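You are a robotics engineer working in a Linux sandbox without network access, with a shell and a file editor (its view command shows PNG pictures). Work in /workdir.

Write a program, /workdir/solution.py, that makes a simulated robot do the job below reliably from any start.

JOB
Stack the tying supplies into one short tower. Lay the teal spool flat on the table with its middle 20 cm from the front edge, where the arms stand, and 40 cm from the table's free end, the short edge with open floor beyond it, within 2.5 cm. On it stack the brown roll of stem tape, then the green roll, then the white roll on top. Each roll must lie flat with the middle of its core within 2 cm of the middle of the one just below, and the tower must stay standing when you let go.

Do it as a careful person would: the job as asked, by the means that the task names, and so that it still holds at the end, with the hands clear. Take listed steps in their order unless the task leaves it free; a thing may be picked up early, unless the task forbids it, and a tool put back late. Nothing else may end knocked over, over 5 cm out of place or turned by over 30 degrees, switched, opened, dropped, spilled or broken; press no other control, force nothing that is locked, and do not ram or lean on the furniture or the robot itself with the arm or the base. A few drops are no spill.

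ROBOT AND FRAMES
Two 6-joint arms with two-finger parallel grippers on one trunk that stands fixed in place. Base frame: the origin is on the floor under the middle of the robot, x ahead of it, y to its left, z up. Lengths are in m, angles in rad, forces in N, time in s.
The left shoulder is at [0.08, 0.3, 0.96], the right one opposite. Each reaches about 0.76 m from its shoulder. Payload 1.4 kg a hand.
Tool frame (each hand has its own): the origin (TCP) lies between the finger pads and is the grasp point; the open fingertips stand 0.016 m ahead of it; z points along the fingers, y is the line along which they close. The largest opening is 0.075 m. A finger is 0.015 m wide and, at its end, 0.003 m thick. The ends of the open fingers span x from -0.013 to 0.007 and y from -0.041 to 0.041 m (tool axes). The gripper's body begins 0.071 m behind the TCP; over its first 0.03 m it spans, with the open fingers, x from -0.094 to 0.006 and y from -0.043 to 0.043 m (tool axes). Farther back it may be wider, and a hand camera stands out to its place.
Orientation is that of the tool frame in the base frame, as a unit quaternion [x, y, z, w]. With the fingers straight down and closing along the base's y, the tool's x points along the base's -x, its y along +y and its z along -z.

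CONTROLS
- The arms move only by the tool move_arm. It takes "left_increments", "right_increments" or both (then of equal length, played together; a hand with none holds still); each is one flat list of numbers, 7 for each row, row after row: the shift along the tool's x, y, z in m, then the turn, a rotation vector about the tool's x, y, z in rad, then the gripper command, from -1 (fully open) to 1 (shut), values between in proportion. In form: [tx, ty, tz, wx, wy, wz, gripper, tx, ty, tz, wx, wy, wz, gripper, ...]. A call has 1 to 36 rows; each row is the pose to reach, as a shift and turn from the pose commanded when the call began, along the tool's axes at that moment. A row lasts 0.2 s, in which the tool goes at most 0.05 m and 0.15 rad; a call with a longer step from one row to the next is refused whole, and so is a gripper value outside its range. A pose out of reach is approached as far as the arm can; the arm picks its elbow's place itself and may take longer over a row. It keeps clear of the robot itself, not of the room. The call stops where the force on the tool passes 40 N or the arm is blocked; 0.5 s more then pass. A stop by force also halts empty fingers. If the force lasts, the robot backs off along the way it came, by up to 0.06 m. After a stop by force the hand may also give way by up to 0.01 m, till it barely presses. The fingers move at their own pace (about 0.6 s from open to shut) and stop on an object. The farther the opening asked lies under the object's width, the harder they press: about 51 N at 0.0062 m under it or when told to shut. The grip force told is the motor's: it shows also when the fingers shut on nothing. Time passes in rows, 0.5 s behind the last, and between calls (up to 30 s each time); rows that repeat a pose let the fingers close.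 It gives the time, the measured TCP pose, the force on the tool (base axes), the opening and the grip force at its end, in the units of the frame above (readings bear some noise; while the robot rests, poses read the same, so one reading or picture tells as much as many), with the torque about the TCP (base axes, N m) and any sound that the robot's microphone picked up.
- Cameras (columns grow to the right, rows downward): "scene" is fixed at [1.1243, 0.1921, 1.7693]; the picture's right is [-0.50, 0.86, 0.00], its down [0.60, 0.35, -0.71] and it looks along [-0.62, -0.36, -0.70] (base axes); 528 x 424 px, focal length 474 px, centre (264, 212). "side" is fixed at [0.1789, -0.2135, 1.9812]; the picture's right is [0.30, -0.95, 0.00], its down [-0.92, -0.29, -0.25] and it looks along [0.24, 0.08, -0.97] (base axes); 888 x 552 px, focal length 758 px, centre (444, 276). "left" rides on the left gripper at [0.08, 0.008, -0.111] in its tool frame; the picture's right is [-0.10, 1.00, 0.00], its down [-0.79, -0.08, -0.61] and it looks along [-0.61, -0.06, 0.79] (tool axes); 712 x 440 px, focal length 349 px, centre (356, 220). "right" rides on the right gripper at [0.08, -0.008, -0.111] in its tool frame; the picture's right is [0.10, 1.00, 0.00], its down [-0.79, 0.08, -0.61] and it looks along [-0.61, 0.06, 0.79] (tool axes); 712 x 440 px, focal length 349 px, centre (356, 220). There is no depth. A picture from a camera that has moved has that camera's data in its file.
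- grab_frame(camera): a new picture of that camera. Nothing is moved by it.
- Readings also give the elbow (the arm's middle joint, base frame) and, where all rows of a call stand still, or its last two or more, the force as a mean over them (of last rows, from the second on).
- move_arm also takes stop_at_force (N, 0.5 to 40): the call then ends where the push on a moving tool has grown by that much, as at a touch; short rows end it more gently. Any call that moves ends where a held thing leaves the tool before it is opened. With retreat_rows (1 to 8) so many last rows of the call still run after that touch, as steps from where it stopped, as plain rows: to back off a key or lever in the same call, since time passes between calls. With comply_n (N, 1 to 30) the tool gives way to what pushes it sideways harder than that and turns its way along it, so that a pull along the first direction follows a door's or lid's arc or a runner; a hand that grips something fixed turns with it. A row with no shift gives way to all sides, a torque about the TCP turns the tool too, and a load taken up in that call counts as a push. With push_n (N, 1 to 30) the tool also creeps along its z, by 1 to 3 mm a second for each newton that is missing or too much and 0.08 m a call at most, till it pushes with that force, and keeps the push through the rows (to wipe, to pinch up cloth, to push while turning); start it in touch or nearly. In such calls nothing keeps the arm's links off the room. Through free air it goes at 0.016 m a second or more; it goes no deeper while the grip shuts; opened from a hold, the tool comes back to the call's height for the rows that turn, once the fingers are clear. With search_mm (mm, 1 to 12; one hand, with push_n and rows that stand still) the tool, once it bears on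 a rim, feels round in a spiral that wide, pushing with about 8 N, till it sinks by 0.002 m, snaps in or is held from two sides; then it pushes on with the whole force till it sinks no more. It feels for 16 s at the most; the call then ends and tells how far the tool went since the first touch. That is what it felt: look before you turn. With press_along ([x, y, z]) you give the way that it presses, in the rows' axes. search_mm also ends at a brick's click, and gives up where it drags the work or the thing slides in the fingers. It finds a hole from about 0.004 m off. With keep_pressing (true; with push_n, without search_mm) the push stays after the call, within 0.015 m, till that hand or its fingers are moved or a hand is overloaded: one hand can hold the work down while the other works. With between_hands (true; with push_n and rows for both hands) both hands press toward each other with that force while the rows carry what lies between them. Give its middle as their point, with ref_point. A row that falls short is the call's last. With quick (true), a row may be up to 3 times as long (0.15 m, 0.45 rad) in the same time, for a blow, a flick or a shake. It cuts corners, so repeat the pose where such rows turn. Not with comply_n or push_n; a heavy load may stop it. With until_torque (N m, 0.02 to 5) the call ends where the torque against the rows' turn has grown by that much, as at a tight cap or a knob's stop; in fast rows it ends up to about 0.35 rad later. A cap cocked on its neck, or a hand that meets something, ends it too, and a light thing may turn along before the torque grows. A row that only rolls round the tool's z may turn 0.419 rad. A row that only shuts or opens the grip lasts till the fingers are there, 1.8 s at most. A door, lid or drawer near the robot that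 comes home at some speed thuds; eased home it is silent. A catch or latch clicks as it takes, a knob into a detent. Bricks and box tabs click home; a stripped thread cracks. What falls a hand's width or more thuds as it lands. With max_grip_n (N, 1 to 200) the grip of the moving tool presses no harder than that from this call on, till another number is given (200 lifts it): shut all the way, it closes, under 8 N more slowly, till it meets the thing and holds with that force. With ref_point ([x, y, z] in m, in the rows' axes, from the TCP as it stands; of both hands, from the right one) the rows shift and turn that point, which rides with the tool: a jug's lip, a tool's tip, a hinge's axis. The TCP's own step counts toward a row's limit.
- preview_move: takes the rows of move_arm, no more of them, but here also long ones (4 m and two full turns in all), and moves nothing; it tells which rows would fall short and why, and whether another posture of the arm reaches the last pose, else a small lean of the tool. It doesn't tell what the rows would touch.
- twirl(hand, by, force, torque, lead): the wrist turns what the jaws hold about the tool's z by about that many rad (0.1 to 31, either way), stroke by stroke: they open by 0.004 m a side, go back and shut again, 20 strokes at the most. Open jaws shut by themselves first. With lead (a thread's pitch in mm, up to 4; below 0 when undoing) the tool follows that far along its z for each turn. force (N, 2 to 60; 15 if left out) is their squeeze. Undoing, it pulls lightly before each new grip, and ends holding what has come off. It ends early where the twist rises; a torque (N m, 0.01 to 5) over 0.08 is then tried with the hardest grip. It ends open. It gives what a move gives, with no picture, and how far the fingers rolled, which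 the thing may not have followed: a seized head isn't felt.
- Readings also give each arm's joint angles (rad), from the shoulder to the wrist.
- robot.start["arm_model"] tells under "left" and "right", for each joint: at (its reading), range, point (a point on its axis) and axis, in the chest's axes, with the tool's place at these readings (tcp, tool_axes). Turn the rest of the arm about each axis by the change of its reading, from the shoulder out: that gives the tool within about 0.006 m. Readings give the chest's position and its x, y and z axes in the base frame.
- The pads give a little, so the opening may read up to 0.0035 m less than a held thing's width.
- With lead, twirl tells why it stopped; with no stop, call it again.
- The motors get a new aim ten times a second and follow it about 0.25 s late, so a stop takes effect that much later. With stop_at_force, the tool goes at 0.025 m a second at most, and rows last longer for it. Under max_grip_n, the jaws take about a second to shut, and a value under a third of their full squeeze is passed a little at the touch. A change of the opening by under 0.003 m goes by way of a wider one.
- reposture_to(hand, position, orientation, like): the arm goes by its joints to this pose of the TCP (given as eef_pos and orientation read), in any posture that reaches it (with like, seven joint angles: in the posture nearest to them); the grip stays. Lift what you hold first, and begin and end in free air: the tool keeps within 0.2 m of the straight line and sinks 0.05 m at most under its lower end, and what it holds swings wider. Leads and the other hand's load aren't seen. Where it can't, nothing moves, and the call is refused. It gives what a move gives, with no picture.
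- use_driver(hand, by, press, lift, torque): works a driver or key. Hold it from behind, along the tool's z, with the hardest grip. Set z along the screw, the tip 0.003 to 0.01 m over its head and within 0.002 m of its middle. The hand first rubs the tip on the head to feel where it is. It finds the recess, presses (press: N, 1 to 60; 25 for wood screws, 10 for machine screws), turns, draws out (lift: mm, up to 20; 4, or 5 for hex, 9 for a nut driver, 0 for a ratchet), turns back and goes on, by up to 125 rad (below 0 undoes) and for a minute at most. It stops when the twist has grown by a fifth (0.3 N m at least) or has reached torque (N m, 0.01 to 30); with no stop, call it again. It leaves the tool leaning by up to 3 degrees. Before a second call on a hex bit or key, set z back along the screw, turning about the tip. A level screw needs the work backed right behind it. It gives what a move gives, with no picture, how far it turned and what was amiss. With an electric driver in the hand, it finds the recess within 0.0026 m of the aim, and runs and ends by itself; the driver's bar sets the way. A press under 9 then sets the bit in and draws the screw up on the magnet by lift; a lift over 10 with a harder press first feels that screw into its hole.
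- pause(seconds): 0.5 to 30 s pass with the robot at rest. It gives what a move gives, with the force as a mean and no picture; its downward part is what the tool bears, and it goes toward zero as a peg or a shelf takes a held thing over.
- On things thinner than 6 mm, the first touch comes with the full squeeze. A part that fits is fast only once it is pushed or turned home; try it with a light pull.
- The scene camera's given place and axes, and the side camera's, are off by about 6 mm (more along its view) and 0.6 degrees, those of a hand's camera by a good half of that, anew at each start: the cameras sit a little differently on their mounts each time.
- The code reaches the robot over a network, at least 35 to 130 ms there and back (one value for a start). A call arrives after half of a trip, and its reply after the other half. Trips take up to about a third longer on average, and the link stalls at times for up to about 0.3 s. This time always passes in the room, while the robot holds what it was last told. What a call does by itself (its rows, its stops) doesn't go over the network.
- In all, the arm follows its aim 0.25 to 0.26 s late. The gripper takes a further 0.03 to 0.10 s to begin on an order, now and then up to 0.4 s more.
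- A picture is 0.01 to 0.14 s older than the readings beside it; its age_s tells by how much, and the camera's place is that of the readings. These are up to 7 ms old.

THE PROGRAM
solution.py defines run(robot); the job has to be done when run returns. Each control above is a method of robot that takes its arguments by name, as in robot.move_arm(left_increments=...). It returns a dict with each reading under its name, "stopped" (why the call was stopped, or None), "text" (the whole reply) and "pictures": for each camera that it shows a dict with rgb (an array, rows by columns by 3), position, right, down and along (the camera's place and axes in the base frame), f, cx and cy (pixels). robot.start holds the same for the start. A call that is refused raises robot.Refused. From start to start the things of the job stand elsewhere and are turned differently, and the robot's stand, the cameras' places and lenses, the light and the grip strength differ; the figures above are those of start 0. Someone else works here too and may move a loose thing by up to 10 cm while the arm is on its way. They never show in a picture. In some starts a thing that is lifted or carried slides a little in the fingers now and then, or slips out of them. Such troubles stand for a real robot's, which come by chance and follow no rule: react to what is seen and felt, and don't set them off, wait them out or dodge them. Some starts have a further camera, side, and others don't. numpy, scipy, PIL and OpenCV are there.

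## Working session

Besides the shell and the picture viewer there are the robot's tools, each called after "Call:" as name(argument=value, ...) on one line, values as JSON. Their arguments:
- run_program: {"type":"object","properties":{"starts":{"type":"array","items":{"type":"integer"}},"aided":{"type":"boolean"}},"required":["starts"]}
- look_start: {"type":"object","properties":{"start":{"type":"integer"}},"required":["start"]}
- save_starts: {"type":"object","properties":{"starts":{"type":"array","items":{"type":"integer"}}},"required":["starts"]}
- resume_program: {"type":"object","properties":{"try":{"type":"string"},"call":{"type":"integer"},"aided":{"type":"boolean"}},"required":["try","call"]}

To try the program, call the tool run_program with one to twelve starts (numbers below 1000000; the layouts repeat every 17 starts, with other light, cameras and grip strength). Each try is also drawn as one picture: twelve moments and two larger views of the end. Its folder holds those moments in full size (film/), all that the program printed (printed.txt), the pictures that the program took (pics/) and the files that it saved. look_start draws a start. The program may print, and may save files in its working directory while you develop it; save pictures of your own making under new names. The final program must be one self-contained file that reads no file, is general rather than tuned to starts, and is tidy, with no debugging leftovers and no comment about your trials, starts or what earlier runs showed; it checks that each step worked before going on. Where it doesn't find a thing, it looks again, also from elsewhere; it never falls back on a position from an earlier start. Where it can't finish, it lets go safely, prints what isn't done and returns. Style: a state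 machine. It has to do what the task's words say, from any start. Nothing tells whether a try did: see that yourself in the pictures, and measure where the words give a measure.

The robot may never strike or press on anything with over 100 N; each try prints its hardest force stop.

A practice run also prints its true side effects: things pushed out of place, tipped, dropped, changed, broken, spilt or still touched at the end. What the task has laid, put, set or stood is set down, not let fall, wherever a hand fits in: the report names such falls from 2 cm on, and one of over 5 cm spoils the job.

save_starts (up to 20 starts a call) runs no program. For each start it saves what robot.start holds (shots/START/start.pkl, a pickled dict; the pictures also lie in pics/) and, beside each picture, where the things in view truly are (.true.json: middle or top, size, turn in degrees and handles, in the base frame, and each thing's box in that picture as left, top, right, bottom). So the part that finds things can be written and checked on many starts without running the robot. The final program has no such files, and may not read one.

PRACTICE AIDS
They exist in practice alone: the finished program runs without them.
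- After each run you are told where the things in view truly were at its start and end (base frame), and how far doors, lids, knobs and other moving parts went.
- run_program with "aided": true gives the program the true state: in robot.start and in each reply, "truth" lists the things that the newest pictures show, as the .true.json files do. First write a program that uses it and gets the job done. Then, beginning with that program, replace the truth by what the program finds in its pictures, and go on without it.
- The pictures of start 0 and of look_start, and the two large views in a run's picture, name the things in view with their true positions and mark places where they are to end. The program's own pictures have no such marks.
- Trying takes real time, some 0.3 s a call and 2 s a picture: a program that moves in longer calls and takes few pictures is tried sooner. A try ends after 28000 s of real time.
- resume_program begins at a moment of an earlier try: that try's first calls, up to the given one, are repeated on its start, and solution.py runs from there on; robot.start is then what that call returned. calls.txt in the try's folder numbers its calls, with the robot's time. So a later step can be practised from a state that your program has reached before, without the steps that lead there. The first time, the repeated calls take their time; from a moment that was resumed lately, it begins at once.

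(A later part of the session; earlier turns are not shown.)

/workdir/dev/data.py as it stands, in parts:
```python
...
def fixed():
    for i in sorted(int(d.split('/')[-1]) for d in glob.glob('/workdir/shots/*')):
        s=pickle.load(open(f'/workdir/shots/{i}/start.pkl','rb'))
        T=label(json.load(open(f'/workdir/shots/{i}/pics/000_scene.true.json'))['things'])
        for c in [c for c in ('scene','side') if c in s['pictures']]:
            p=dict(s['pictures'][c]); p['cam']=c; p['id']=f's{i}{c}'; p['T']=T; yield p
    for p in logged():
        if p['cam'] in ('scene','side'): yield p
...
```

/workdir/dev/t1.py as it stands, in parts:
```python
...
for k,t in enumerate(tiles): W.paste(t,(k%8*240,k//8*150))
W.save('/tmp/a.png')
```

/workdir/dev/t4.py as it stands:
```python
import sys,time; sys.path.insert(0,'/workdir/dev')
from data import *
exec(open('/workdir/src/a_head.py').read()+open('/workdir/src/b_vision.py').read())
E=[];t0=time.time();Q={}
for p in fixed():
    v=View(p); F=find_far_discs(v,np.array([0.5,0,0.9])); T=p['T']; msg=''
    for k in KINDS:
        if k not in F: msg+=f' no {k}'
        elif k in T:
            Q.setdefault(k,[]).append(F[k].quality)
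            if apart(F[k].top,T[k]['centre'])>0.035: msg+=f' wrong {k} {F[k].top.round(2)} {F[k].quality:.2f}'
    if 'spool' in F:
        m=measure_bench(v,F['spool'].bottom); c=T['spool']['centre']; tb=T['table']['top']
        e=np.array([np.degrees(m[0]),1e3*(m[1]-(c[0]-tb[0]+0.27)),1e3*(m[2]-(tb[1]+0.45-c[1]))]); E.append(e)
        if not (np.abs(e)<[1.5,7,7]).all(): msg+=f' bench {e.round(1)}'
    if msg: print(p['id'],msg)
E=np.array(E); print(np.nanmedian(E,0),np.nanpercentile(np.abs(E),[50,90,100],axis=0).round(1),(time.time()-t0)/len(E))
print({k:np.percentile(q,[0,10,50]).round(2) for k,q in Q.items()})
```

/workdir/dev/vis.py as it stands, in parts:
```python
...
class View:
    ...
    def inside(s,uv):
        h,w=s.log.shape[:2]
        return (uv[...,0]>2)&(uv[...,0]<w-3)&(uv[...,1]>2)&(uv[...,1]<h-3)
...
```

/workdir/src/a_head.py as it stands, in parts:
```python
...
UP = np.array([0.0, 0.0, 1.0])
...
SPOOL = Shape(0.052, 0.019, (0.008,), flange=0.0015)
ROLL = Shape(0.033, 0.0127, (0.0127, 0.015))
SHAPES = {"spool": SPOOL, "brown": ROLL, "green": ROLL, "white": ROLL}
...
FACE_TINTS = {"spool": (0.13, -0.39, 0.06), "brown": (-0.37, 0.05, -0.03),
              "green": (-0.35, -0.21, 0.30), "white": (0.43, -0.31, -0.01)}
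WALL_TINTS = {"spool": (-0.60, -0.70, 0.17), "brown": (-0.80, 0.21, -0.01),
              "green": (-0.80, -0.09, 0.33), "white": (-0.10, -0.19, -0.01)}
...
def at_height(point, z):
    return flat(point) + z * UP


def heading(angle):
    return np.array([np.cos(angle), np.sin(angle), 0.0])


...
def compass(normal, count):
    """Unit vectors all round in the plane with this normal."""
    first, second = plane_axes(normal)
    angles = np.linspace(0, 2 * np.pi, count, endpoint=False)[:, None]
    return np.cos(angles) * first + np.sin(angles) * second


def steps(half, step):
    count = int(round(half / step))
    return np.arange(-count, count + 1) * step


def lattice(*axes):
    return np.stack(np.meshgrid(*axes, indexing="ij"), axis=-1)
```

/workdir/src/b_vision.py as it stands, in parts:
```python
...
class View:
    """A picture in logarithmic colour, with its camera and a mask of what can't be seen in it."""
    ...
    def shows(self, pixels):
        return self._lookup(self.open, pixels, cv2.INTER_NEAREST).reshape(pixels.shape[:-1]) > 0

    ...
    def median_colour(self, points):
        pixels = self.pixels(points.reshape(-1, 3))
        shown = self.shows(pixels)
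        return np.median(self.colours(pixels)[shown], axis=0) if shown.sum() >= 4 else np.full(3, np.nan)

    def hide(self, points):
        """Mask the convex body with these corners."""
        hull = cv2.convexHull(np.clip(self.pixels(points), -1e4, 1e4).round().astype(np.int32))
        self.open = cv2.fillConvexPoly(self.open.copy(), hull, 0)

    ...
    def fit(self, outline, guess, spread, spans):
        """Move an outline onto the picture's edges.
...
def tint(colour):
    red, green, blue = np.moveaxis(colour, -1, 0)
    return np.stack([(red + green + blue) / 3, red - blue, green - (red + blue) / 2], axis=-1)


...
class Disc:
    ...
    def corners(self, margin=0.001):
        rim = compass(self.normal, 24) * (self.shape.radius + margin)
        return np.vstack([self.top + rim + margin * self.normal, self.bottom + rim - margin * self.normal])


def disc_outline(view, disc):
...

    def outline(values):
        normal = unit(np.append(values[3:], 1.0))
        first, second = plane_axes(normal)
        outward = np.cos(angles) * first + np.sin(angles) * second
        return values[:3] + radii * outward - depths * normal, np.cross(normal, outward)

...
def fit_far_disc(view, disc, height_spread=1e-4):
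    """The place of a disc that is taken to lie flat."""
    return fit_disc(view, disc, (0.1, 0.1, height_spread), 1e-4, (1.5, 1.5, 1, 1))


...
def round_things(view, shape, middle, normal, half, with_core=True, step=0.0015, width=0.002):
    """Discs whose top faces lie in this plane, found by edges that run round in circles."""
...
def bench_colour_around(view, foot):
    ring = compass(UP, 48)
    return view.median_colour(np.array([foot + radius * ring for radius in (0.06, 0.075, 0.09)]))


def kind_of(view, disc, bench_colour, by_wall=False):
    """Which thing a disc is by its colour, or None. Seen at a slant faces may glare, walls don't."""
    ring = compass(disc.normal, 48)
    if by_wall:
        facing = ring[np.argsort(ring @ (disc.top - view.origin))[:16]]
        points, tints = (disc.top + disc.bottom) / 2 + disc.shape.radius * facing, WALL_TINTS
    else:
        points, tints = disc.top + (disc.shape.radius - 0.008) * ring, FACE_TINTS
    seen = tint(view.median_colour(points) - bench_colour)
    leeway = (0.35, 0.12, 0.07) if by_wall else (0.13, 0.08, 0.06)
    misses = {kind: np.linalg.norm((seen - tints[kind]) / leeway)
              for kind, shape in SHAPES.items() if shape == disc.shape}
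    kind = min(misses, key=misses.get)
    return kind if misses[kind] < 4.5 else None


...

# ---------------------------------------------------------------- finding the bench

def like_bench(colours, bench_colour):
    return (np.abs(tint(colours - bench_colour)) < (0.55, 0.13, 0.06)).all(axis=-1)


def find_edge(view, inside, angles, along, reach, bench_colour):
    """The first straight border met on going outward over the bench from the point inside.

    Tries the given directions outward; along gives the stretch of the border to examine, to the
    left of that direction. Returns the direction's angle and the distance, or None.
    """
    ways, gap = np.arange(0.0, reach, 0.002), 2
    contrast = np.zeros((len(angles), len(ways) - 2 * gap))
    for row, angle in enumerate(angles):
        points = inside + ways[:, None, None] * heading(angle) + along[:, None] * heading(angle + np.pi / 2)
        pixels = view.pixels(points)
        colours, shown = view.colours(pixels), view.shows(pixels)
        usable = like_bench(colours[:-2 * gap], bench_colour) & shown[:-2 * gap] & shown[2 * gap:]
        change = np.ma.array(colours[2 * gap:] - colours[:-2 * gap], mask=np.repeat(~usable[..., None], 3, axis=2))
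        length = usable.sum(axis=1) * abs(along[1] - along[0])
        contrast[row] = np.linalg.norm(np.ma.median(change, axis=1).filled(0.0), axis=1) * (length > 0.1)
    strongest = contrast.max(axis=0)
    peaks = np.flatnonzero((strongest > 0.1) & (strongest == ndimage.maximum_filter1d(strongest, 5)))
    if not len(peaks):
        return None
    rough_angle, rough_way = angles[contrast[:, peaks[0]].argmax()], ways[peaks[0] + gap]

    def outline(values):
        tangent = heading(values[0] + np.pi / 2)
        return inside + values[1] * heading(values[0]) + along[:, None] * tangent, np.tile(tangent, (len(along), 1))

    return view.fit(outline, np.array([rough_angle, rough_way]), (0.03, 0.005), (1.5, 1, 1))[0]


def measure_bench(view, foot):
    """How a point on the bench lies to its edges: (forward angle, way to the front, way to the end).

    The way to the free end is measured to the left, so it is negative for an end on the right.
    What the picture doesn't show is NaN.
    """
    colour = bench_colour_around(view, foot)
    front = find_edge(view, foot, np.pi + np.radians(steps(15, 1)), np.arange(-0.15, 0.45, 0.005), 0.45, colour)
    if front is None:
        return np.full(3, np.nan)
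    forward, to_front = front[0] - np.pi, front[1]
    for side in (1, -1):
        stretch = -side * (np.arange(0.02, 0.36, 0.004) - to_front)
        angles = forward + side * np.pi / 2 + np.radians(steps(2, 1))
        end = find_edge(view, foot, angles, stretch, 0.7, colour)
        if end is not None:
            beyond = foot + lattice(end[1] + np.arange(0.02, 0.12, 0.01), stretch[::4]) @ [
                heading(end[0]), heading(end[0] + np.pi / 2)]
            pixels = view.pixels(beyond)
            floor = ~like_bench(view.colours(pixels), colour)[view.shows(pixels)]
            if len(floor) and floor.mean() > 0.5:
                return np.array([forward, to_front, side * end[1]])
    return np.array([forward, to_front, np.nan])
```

```bash
cd /workdir; python3 - <<'E'
s=open('src/b_vision.py').read()
a=s.index('def kind_of'); b=s.index('# ---------------------------------------------------------------- finding the bench')
s=s[:a]+'''def kind_of(view, disc, bench_colour, near=False):
    """Which thing a disc is by its colour (or None), and by how much that colour misses.

    From afar the wall is only a pixel or two high; from near, at a slant, the face may glare.
    """
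    ring = compass(disc.normal, 48)
    facing = ring[np.argsort(ring @ (disc.top - view.origin))[:16]]
    face = tint(view.median_colour(disc.top + (disc.shape.radius - 0.008) * ring) - bench_colour)
    wall = tint(view.median_colour((disc.top + disc.bottom) / 2 + disc.shape.radius * facing) - bench_colour)
    face_leeway, wall_leeway = (((0.5, 0.25, 0.2), (0.35, 0.14, 0.07)) if near else
                                ((0.15, 0.08, 0.06), (0.8, 0.25, 0.12)))
    misses = {kind: np.linalg.norm(np.nan_to_num([(face - FACE_TINTS[kind]) / face_leeway,
                                                  (wall - WALL_TINTS[kind]) / wall_leeway], nan=1.5))
              for kind, shape in SHAPES.items() if shape == disc.shape}
    kind = min(misses, key=misses.get)
    return (kind if misses[kind] < 4.5 else None), misses[kind]


def find_far_discs(view, middle, half=0.5):
    """The things that a camera shows from afar, each taken to lie on the bench around middle."""
    found, merits = {}, {}
    for shape in (SPOOL, ROLL):
        for rough in round_things(view, shape, middle + shape.height * UP, UP, half, with_core=shape == ROLL):
            disc = fit_far_disc(view, rough)
            disc.quality = min(disc.quality, rough.quality)
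            kind, miss = kind_of(view, disc, bench_colour_around(view, disc.bottom))
            merit = disc.quality - 0.1 * miss
            if kind and disc.quality > 0.35 and merit > merits.get(kind, 0.15):
                found[kind], merits[kind] = disc, merit
    return found


'''+s[b:]
a=s.index('def find_edge'); b=s.index('    def outline(values):\n        tangent')
s=s[:a]+'''def find_edge(view, inside, angles, along, reach, least_length, bench_colour):
    """The first straight border met on going outward over the bench from the point inside.

    Tries the given directions outward; along gives the stretch of the border to examine, to the
    left of that direction. Returns the direction's angle and the distance, or None.
    """
    ways, gap = np.arange(0.0, reach, 0.002), 2
    merits = np.zeros((len(angles), len(ways) - 2 * gap))
    for row, angle in enumerate(angles):
        points = inside + ways[:, None, None] * heading(angle) + along[:, None] * heading(angle + np.pi / 2)
        pixels = view.pixels(points)
        colours, shown = view.colours(pixels), view.shows(pixels)
        usable = like_bench(colours[:-2 * gap], bench_colour) & shown[:-2 * gap] & shown[2 * gap:]
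        change = colours[2 * gap:] - colours[:-2 * gap]
        usual = np.ma.median(np.ma.array(change, mask=np.repeat(~usable[..., None], 3, axis=2)), axis=1).filled(0.0)
        contrast = np.linalg.norm(usual, axis=1)
        agree = (usable & ((change * usual[:, None]).sum(axis=2) > 0.5 * contrast[:, None] ** 2)).sum(axis=1)
        length = agree * abs(along[1] - along[0])
        merits[row] = contrast * length * ((contrast > 0.08) & (length > least_length) & (agree > 0.7 * usable.sum(1)))
    best = merits.max(axis=0)
    peaks = np.flatnonzero((best > 0) & (best == ndimage.maximum_filter1d(best, 5)))
    if not len(peaks):
        return None
    rough_angle, rough_way = angles[merits[:, peaks[0]].argmax()], ways[peaks[0] + gap]

'''+s[b:]
s=s.replace("0.005), 0.45, colour)","0.005), 0.45, 0.2, colour)").replace("stretch, 0.7, colour)","stretch, 0.7, 0.08, colour)")
open('src/b_vision.py','w').write(s)
E
python3 dev/t4.py
```

```text
s0scene  bench [  0.7 -83.    nan]
s0side  bench [-11.1 -69.1   nan]
s1scene  bench [0.8 4.8 nan]
s2scene  bench [ -6.3 -12.8   nan]
s3scene  bench [-2.  -2.4  8. ]
s3side  bench [-14. -24.  nan]
s4scene  bench [  8.7 -66.4   nan]
s5scene  bench [-1.5 41.1 -0.8]
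s5side  bench [-1.9 -1.3  2.7]
s6scene  bench [  7.9 -42.3   nan]
s7scene  bench [ 13.9 -52.5   nan]
s7side  bench [-0.1  1.4  8.1]
s8scene  bench [ 0.  -0.2  7.6]
s9scene  bench [-2.4 -1.4  2.1]
s10scene  bench [-3.9 22.3  5.1]
s11side  bench [0.  0.1 nan]
s12scene  bench [ -6.3 -10.5   nan]
s13scene  bench [ -6.9 -13.    nan]
s13side  bench [  5.1 -33.6   2.8]
s15scene  bench [nan nan nan]
s16scene  bench [ 0.5 17.9  nan]
s17scene  bench [  1.1 -79.5   nan]
s18side  bench [0.  0.5 7.8]
s19scene  bench [ 1.1  6.7 13.9]
s19side  bench [  9.8 -66.1   nan]
s20scene  bench [ 0.1 -1.4  nan]
s20side  bench [-15.  -22.2   nan]
s21scene  bench [  7.7 -72.5   nan]
s23scene  bench [-2.1 -1.5  9.1]
s24scene  bench [-0.3  2.2  nan]
s25side  bench [-3.9 -8.5  7.5]
s26scene  bench [-3.1 35.7  nan]
s27scene  bench [-3.8  6.6  9.9]
s27side  bench [-11.8 -19.4   nan]
s28scene  bench [ 2.000e-01  1.300e+00 -5.392e+02]
s28side  bench [ 0.2 -0.   nan]
s29scene  bench [-0.1 -0.7  nan]
s29side  bench [-12.8 -19.    nan]
s30scene  bench [ 11.  -67.6   nan]
s30side  bench [  9.2 -79.7   nan]
s40scene  bench [ -3.8 -16.4  10.9]
s40side  bench [ -3.9 -11.    nan]
s45scene  bench [0.4 1.2 nan]
s45side  bench [0.2 0.8 nan]
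s48scene  bench [-0.1  3.7  nan]
11_0sidepark  bench [0.  0.1 nan]
3_1scenepark  bench [-0.  -0.1  nan]
3_13sceneend  bench [-0.  -0.1  nan]
5_1scenepark  bench [-1.5  1.  -1.2]
7_0sidepark  bench [-0.1  1.6  8.9]
7_1scenepark  bench [-0.  -0.4  nan]
7_12sceneend  bench [0.2 0.8 nan]
[-0.06618386 -0.09437331  4.51197712] [[5.000e-01 1.300e+00 4.700e+00]
 [8.200e+00 4.150e+01 8.100e+00]
 [1.500e+01 8.300e+01 5.392e+02]] 2.07201933130926
{'spool': array([0.55, 0.7 , 0.84]), 'brown': array([0.6 , 0.66, 0.8 ]), 'green': array([0.67, 0.7 , 0.82]), 'white': array([0.54, 0.66, 0.71])}
```

```bash
cd /workdir; cat > dev/t5.py <<'E'
import sys,time; sys.path.insert(0,'/workdir/dev')
from data import *
from PIL import Image
exec(open('/workdir/src/a_head.py').read()+open('/workdir/src/b_vision.py').read())
ids=sys.argv[1:]; W=Image.new('RGB',(4*450,2*600))
for p in fixed():
    if p['id'] not in ids: continue
    k=ids.index(p['id']); v=View(p); foot=at_height(p['T']['spool']['centre'],0.9); col=bench_colour_around(v,foot)
    P=lattice(np.arange(0.8,0.2,-0.002),np.arange(0.55,-0.35,-0.002),[0.9])[:,:,0]
    C=v.colours(v.pixels(P)); im=np.clip(np.exp(C)-12,0,255).astype(np.uint8); m=like_bench(C,col)
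    W.paste(Image.fromarray(im),(k%4*450,k//4*600)); W.paste(Image.fromarray((im*m[...,None]).astype(np.uint8)),(k%4*450,k//4*600+300))
W.save('/tmp/a.png')
E
python3 dev/t5.py s0scene s0side s15scene s28scene 3_1scenepark 7_1scenepark s29scene s45scene
```

```text
(no output)
```

View /tmp/a.png

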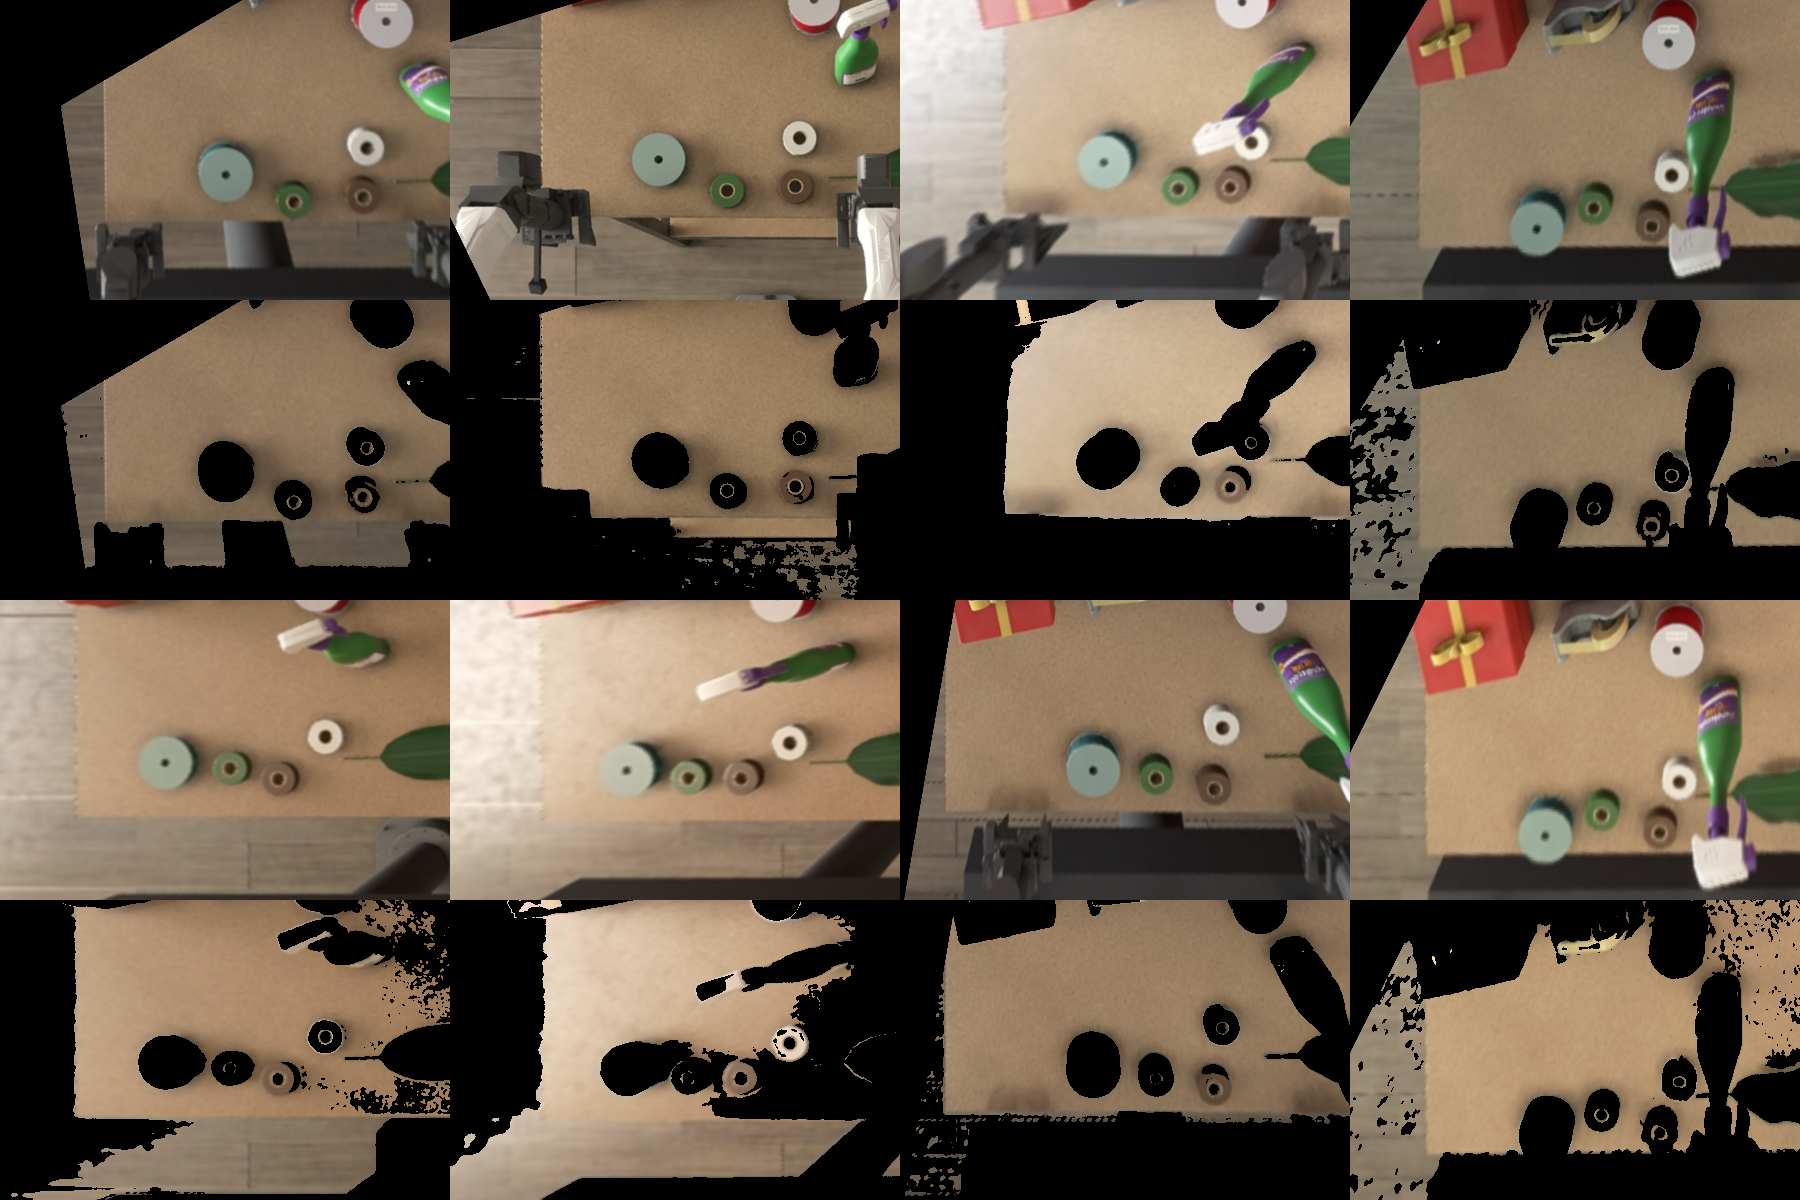

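```bash
cd /workdir; python3 - <<'E'
s=open('src/b_vision.py').read()
a=s.index('def like_bench')
s=s[:a]+'''def find_edge(view, inside, angles, along, reach, least_length):
    """The first long straight border met on going outward over the bench from the point inside.

    Tries the given directions outward; along gives the stretch of the border to examine, to the
    left of that direction. Returns the direction's angle and the distance, or None.
    """
    ways, spacing = np.arange(0.0, reach, 0.002), abs(along[1] - along[0])
    merits = np.zeros((len(angles), len(ways) - 4))
    for row, angle in enumerate(angles):
        points = inside + ways[:, None, None] * heading(angle) + along[:, None] * heading(angle + np.pi / 2)
        pixels = view.pixels(points)
        colours, shown = ndimage.uniform_filter1d(view.colours(pixels), 5, axis=1), view.shows(pixels)
        shown = shown[:-4] & shown[4:]
        contrast = np.linalg.norm(colours[4:] - colours[:-4], axis=2) * shown
        sharp = (contrast == ndimage.maximum_filter1d(contrast, 5, axis=0)) & (contrast > 0.05)
        sharp &= contrast > 2.5 * ndimage.minimum_filter1d(contrast, 11, axis=0)
        length = ndimage.maximum_filter1d(sharp, 3, axis=0).sum(axis=1) * spacing
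        enough = (length > least_length) & (length > 0.6 * shown.sum(axis=1) * spacing)
        merits[row] = enough * (np.minimum(contrast, 0.2) * sharp).sum(axis=1)
    best = merits.max(axis=0)
    peaks = np.flatnonzero((best > 0) & (best == ndimage.maximum_filter1d(best, 5)))
    if not len(peaks):
        return None
    peaks = peaks[ways[peaks] < ways[peaks[0]] + 0.03]
    first = peaks[best[peaks] > 0.5 * best[peaks].max()][0]

    def outline(values):
        tangent = heading(values[0] + np.pi / 2)
        return inside + values[1] * heading(values[0]) + along[:, None] * tangent, np.tile(tangent, (len(along), 1))

    guess = np.array([angles[merits[:, first].argmax()], ways[first + 2]])
    return view.fit(outline, guess, (0.03, 0.005), (1.5, 1, 1))[0]


def bench_ends_at(view, inside, edge, along):
    """Whether the bench's colour is gone for good beyond this border."""
    axes = [heading(edge[0]), heading(edge[0] + np.pi / 2)]
    bench = view.median_colour(inside + lattice(edge[1] - np.arange(0.01, 0.05, 0.01), along) @ axes)
    pixels = view.pixels(inside + lattice(edge[1] + np.arange(0.01, 0.2, 0.01), along) @ axes)
    alike = (np.abs(tint(view.colours(pixels) - bench)) < (0.2, 0.05, 0.04)).all(axis=-1)
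    return alike[view.shows(pixels)].sum() < 0.25 * view.shows(pixels).sum()


def measure_bench(view, foot):
    """How a point on the bench lies to its edges: (forward angle, way to the front, way to the end).

    The way to the free end is measured to the left, so it is negative for an end on the right.
    What the picture doesn't show is NaN.
    """
    front = find_edge(view, foot, np.pi + np.radians(steps(15, 0.5)), np.arange(-0.1, 0.45, 0.005), 0.45, 0.15)
    if front is None:
        return np.full(3, np.nan)
    forward, to_front = front[0] - np.pi, front[1]
    for side in (1, -1):
        stretch = -side * (np.arange(0.01, 0.35, 0.004) - to_front)
        end = find_edge(view, foot, forward + side * np.pi / 2 + np.radians(steps(2, 0.5)), stretch, 0.7, 0.08)
        if end is not None and bench_ends_at(view, foot, end, stretch):
            return np.array([forward, to_front, side * end[1]])
    return np.array([forward, to_front, np.nan])


'''
open('src/b_vision.py','w').write(s)
E
python3 dev/t4.py
```

```text
s3scene  bench [-0.1 -0.4  nan]
s6side  bench [  5.5 -39.7   nan]
s7scene  bench [   2.4 -104.5    8. ]
s7side  bench [-0.1  1.4  8.1]
s8scene  bench [ 0.  -0.5  8.1]
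s9side  bench [  1.2 -65.8   6.4]
s11side  bench [0.1 0.1 nan]
s14side  bench [-0.1  0.6  7. ]
s18side  bench [-0.   0.4  8.4]
s19scene  bench [ 1.1  6.7 14. ]
s20scene  bench [ 0.1 -1.3  7.6]
s22side  bench [  3.7 -53.3   2.6]
s23scene  bench [1.1 2.  9.1]
s23side  bench [  5.5 -39.9   nan]
s24side  bench [   0.4 -104.5    4.6]
s26side  bench [  2.7 -66.8   3.3]
s29side  bench [-0.   0.5  7.1]
s30scene  bench [ -0.6 -86.   -0.5]
s30side  bench [ -1.4 -86.3   nan]
s32scene  bench [ 0.7  1.8 11.6]
s40scene  bench [-0.1  0.7  8.7]
11_0sidepark  bench [0.  0.1 nan]
7_1scenepark  bench [   2.1 -106.1    8.3]
7_12sceneend  bench [   2.1 -106.2    8.4]
[-0.03315605  0.15571987  4.69749149] [[  0.3   1.    4.7]
 [  1.2  39.8   8. ]
 [  5.5 106.2  14. ]] 2.0035037191546694
{'spool': array([0.55, 0.7 , 0.84]), 'brown': array([0.6 , 0.66, 0.8 ]), 'green': array([0.67, 0.7 , 0.82]), 'white': array([0.54, 0.66, 0.71])}
```

```bash
cd /workdir; python3 - <<'E'
s=open('src/b_vision.py').read()
s=s.replace('''        sharp = (contrast == ndimage.maximum_filter1d(contrast, 5, axis=0)) & (contrast > 0.05)
        sharp &= contrast > 2.5 * ndimage.minimum_filter1d(contrast, 11, axis=0)
''','''        lengthwise = np.linalg.norm(np.gradient(colours[2:-2], axis=1), axis=2) * 0.008 / spacing
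        before = np.roll(ndimage.maximum_filter1d(contrast, 3, axis=0), 5, axis=0)
        sharp = (contrast == ndimage.maximum_filter1d(contrast, 5, axis=0)) & (contrast > 0.05)
        sharp &= (contrast > 2 * before) & (contrast > 4 * lengthwise)
''').replace("length > 0.6 * shown","length > 0.45 * shown")
open('src/b_vision.py','w').write(s)
E
python3 dev/t4.py
```

```text
s3scene  bench [-0.1 -0.4  nan]
s5scene  bench [-1.4 41.5 -1.2]
s7scene  bench [ 0.  -0.7  nan]
s8scene  bench [ 0.  -0.5  8.1]
s9side  bench [-0.2 62.6 11.7]
s11side  bench [-0.8 -5.5  nan]
s14side  bench [-0.1  0.6  nan]
s15scene  bench [-1.  -2.8  nan]
s18side  bench [-0.   0.4  nan]
s19scene  bench [ 1.1  6.7 14. ]
s22scene  bench [0.6 1.1 nan]
s28side  bench [0.2 0.  nan]
s29side  bench [-0.   0.5 10.6]
s30scene  bench [ 0.1 -0.4  nan]
s40scene  bench [-0.1  0.7  8.7]
11_0sidepark  bench [-0.7 -4.5  nan]
15_1scenepark  bench [-0.9 -1.2  nan]
15_12sceneend  bench [-0.8 -1.2  nan]
3_1scenepark  bench [-0.  -0.1  nan]
3_13sceneend  bench [-0. -0. nan]
7_1scenepark  bench [0.2 0.4 8. ]
7_12sceneend  bench [0.2 0.4 8. ]
[-0.07043735  0.21862217  4.30746369] [[ 0.2  0.7  4.3]
 [ 0.8  3.4  6.8]
 [ 1.5 62.6 14. ]] 2.136802096756137
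{'spool': array([0.55, 0.7 , 0.84]), 'brown': array([0.6 , 0.66, 0.8 ]), 'green': array([0.67, 0.7 , 0.82]), 'white': array([0.54, 0.66, 0.71])}
```

```bash
cd /workdir; python3 - <<'E'
s=open('src/b_vision.py').read()
a=s.index("        lengthwise = np.linalg"); b=s.index("    best = merits.max(axis=0)")
s=s[:a]+'''        lengthwise = np.linalg.norm(np.gradient(colours[2:-2], axis=1), axis=2) * 0.008 / spacing
        before = np.roll(ndimage.maximum_filter1d(np.maximum(contrast, lengthwise), 3, axis=0), 6, axis=0)
        plain = shown & (before < 0.1)
        sharp = plain & (contrast == ndimage.maximum_filter1d(contrast, 5, axis=0))
        sharp &= contrast > np.maximum(0.045, 2 * np.maximum(before, lengthwise))
        count = ndimage.maximum_filter1d(sharp, 3, axis=0).sum(axis=1)
        enough = (count * spacing > least_length) & (count > 0.5 * plain.sum(axis=1))
        merits[row] = enough * (np.minimum(contrast, 0.2) * sharp).sum(axis=1)
'''+s[b:]
s=s.replace('''    first = peaks[best[peaks] > 0.5 * best[peaks].max()][0]
''','''    first = peaks[best[peaks] > 0.5 * best[peaks].max()][0]
''')
open('src/b_vision.py','w').write(s)
E
cat > dev/t6.py <<'E'
import sys,time; sys.path.insert(0,'/workdir/dev')
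from data import *
exec(open('/workdir/src/a_head.py').read()+open('/workdir/src/b_vision.py').read())
E=[]
for p in fixed():
    v=View(p); T=p['T']; c=np.array(T['spool']['centre']); tb=T['table']['top']
    d=max(round_things(v,SPOOL,at_height(c,0.919),UP,0.04),key=lambda d:d.quality); d=fit_far_disc(v,d)
    m=measure_bench(v,d.bottom)
    e=np.array([np.degrees(m[0]),1e3*(m[1]-(c[0]-tb[0]+0.27)),1e3*(m[2]-(tb[1]+0.455-c[1]))]); E.append(e)
    if not (np.abs(e)<[1,4,5]).all(): print(p['id'],e.round(1))
E=np.array(E); print(np.nanmedian(E,0),np.nanpercentile(np.abs(E),[50,90,100],axis=0).round(1))
E
python3 dev/t6.py
```

```text
s1scene [0.8 4.3 2.3]
s2scene [-0.4 -1.6 -5.5]
s4side [  4.2 -84.7  -3.8]
s5scene [-1.4  1.5 -6.2]
s5side [  3.9 -49.6  -9.7]
s9scene [  3.9 -59.9 -10.4]
s11side [ 13.1 -59.5   nan]
s12scene [-0.7 -1.4 -5.2]
s14scene [   2.1 -103.7   -0.2]
s15scene [-1.1 -3.2  nan]
s15side [ 0.7  4.3 -1.8]
s16side [   0.9 -110.7   -0.2]
s17scene [  -2.9 -100.9    0.3]
s17side [  6.5 -60.9  -6.5]
s18scene [1.1 4.2 0.9]
s19scene [1.1 4.5 7. ]
s20side [  3.7 -94.    nan]
s21scene [  4.3 -82.8  -3.8]
s21side [-14.2 -85.    nan]
s22scene [0.6 1.1 nan]
s22side [  4.3 -49.6  -3.6]
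s23scene [1.1 1.8 4.1]
s28scene [ 0.4 75.7 -0.7]
s28side [0.2 0.1 nan]
s30scene [ 0.1 -0.4 -5.2]
s40scene [ 0.3  3.  -5.5]
s45scene [ 0.5 72.1 -0.7]
11_0sidepark [  9.1 -59.5   nan]
15_1scenepark [-0.9 -1.2  nan]
15_12sceneend [-0.8 -1.2  nan]
5_0sidepark [  3.9 -49.6  -5. ]
5_1scenepark [-1.5  0.9 -6.2]
5_13sceneend [-1.5  0.9 -6.1]
[ 0.0507012   0.09367054 -0.9680793 ] [[  0.4   1.1   1.6]
 [  3.8  60.2   5.3]
 [ 14.2 110.7  10.4]]
```

```bash
cd /workdir; cat > dev/t7.py <<'E'
import sys,time; sys.path.insert(0,'/workdir/dev')
from data import *
from PIL import Image
exec(open('/workdir/src/a_head.py').read()+open('/workdir/src/b_vision.py').read())
ids=sys.argv[1:]; W=Image.new('RGB',(4*450,2*600))
for p in fixed():
    if p['id'] not in ids: continue
    k=ids.index(p['id']); v=View(p)
    P=lattice(np.arange(0.8,0.2,-0.002),np.arange(0.55,-0.35,-0.002),[0.9])[:,:,0]
    C=v.colours(v.pixels(P)); im=np.clip(np.exp(C)-12,0,255).astype(np.uint8)
    G=np.sqrt((ndimage.gaussian_filter(C,(1,1,0),order=(1,0,0))**2+ndimage.gaussian_filter(C,(1,1,0),order=(0,1,0))**2).sum(2))
    print(p['id'],np.median(G[80:130,150:250]).round(4))
    W.paste(Image.fromarray(im),(k%4*450,k//4*600)); W.paste(Image.fromarray(np.clip(G/0.06*255,0,255).astype(np.uint8)),(k%4*450,k//4*600+300))
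W.save('/tmp/a.png')
E
python3 dev/t7.py s14scene s4side 11_0sidepark s28scene 5_0sidepark 15_1scenepark s9side s19scene
```

```text
s4side 0.0111
s9side 0.0129
s14scene 0.0103
s19scene 0.0174
s28scene 0.0092
11_0sidepark 0.0121
15_1scenepark 0.0061
5_0sidepark 0.009
```

View /tmp/a.png

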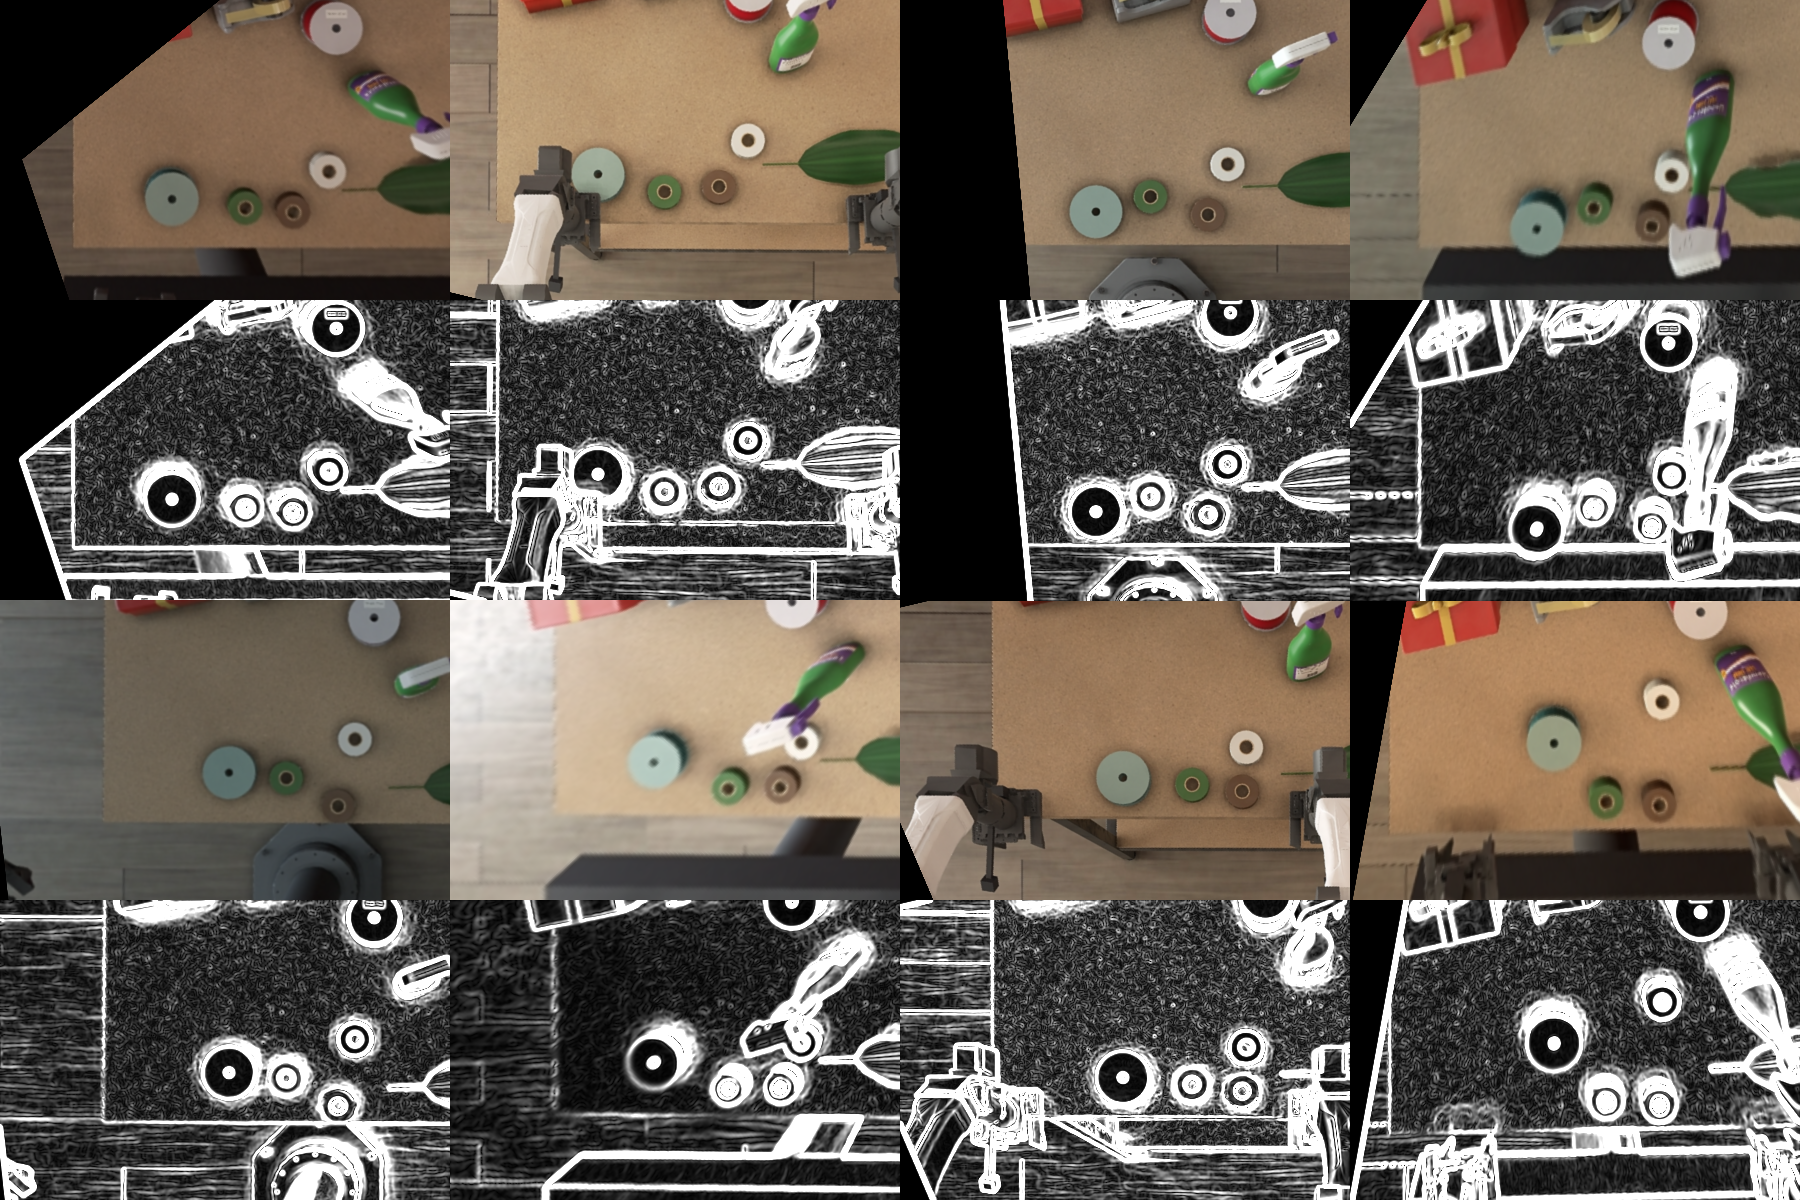

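```bash
cd /workdir; python3 - <<'E'
s=open('src/b_vision.py').read()
a=s.index("def find_edge"); b=s.index("    best = merits.max(axis=0)")
s=s[:a]+'''def like_bench(colours, bench_colour):
    return (np.abs(tint(colours - bench_colour)) < (0.5, 0.2, 0.06)).all(axis=-1)


def find_edge(view, inside, angles, along, reach, least_length):
    """The first long straight border met on going outward over the bench from the point inside.

    Tries the given directions outward; along gives the stretch of the border to examine, to the
    left of that direction. Returns the direction's angle and the distance, or None.
    """
    ways, spacing = np.arange(0.0, reach, 0.002), abs(along[1] - along[0])
    bench_colour = bench_colour_around(view, inside)
    merits = np.zeros((len(angles), len(ways) - 4))
    for row, angle in enumerate(angles):
        points = inside + ways[:, None, None] * heading(angle) + along[:, None] * heading(angle + np.pi / 2)
        pixels = view.pixels(points)
        colours, shown = ndimage.uniform_filter1d(view.colours(pixels), 5, axis=1), view.shows(pixels)
        usable = ndimage.minimum_filter1d(shown[:-4] & shown[4:], 5, axis=1)
        usable &= np.roll(like_bench(colours[:-4], bench_colour), 3, axis=0)
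        contrast = np.linalg.norm(colours[4:] - colours[:-4], axis=2)
        lengthwise = np.linalg.norm(np.gradient(colours[2:-2], axis=1), axis=2) * 0.008 / spacing
        sharp = usable & (contrast == ndimage.maximum_filter1d(contrast, 5, axis=0))
        sharp &= contrast > np.maximum(0.06, 3 * ndimage.uniform_filter(lengthwise, 3))
        count = ndimage.maximum_filter1d(sharp, 3, axis=0).sum(axis=1)
        enough = (count * spacing > least_length) & (count > 0.5 * usable.sum(axis=1))
        merits[row] = enough * (np.minimum(contrast, 0.15) * sharp).sum(axis=1)
'''+s[b:]
s=s.replace('''    peaks = peaks[ways[peaks] < ways[peaks[0]] + 0.03]
    first = peaks[best[peaks] > 0.5 * best[peaks].max()][0]
''','''    peaks = peaks[ways[peaks] < ways[peaks[0]] + 0.04]
    first = peaks[best[peaks] > 0.6 * best[peaks].max()][0]
''')
open('src/b_vision.py','w').write(s)
E
cat > dev/t6.py <<'E'
import sys,time,os; sys.path.insert(0,'/workdir/dev')
from data import *
exec(open('/workdir/src/a_head.py').read()+open('/workdir/src/b_vision.py').read())
E=[]
for p in fixed():
    v=View(p); T=p['T']; c=np.array(T['spool']['centre']); tb=T['table']['top']
    F=find_far_discs(v,at_height(c,0.9)-[0,0.15,0],0.25)
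    for d in F.values(): v.hide(d.corners(0.006))
    m=measure_bench(v,F['spool'].bottom)
    e=np.array([np.degrees(m[0]),1e3*(m[1]-(c[0]-tb[0]+0.27)),1e3*(m[2]-(tb[1]+0.455-c[1]))]); E.append(e)
    if not (np.abs(e)<[1.2,5,7]).all(): print(p['id'],e.round(1))
E=np.array(E); print(np.nanmedian(E,0),np.nanpercentile(np.abs(E),[50,90,100],axis=0).round(1))
E
python3 dev/t6.py
```

```text
s3scene [-0.1 -0.4  nan]
s5scene [-2.3  0.1 -6.4]
s7scene [-0.  -0.7  nan]
s11side [-0.8 -5.4  nan]
s15scene [-0.4  0.1  nan]
s19scene [1.1 8.8 8.8]
s22scene [ 0.6  1.1 11.7]
s23scene [ -6.6 -19.2   nan]
s28side [0.2 0.  nan]
s29side [-0.   0.5  nan]
s40side [-0.6  0.4  nan]
11_0sidepark [-0.7 -4.6  nan]
15_1scenepark [-0.9 -1.2  nan]
15_12sceneend [-0.9 -1.2  nan]
3_1scenepark [-0.  -0.1  nan]
3_13sceneend [-0. -0. nan]
5_1scenepark [-1.5  0.9 -6.2]
5_13sceneend [-1.5  0.9 -6.1]
7_1scenepark [0.2 0.4 nan]
7_12sceneend [0.2 0.4 nan]
[-0.06775661  0.15626102 -0.59354832] [[ 0.3  0.7  1.3]
 [ 0.8  3.3  4.5]
 [ 6.6 19.2 11.7]]
```

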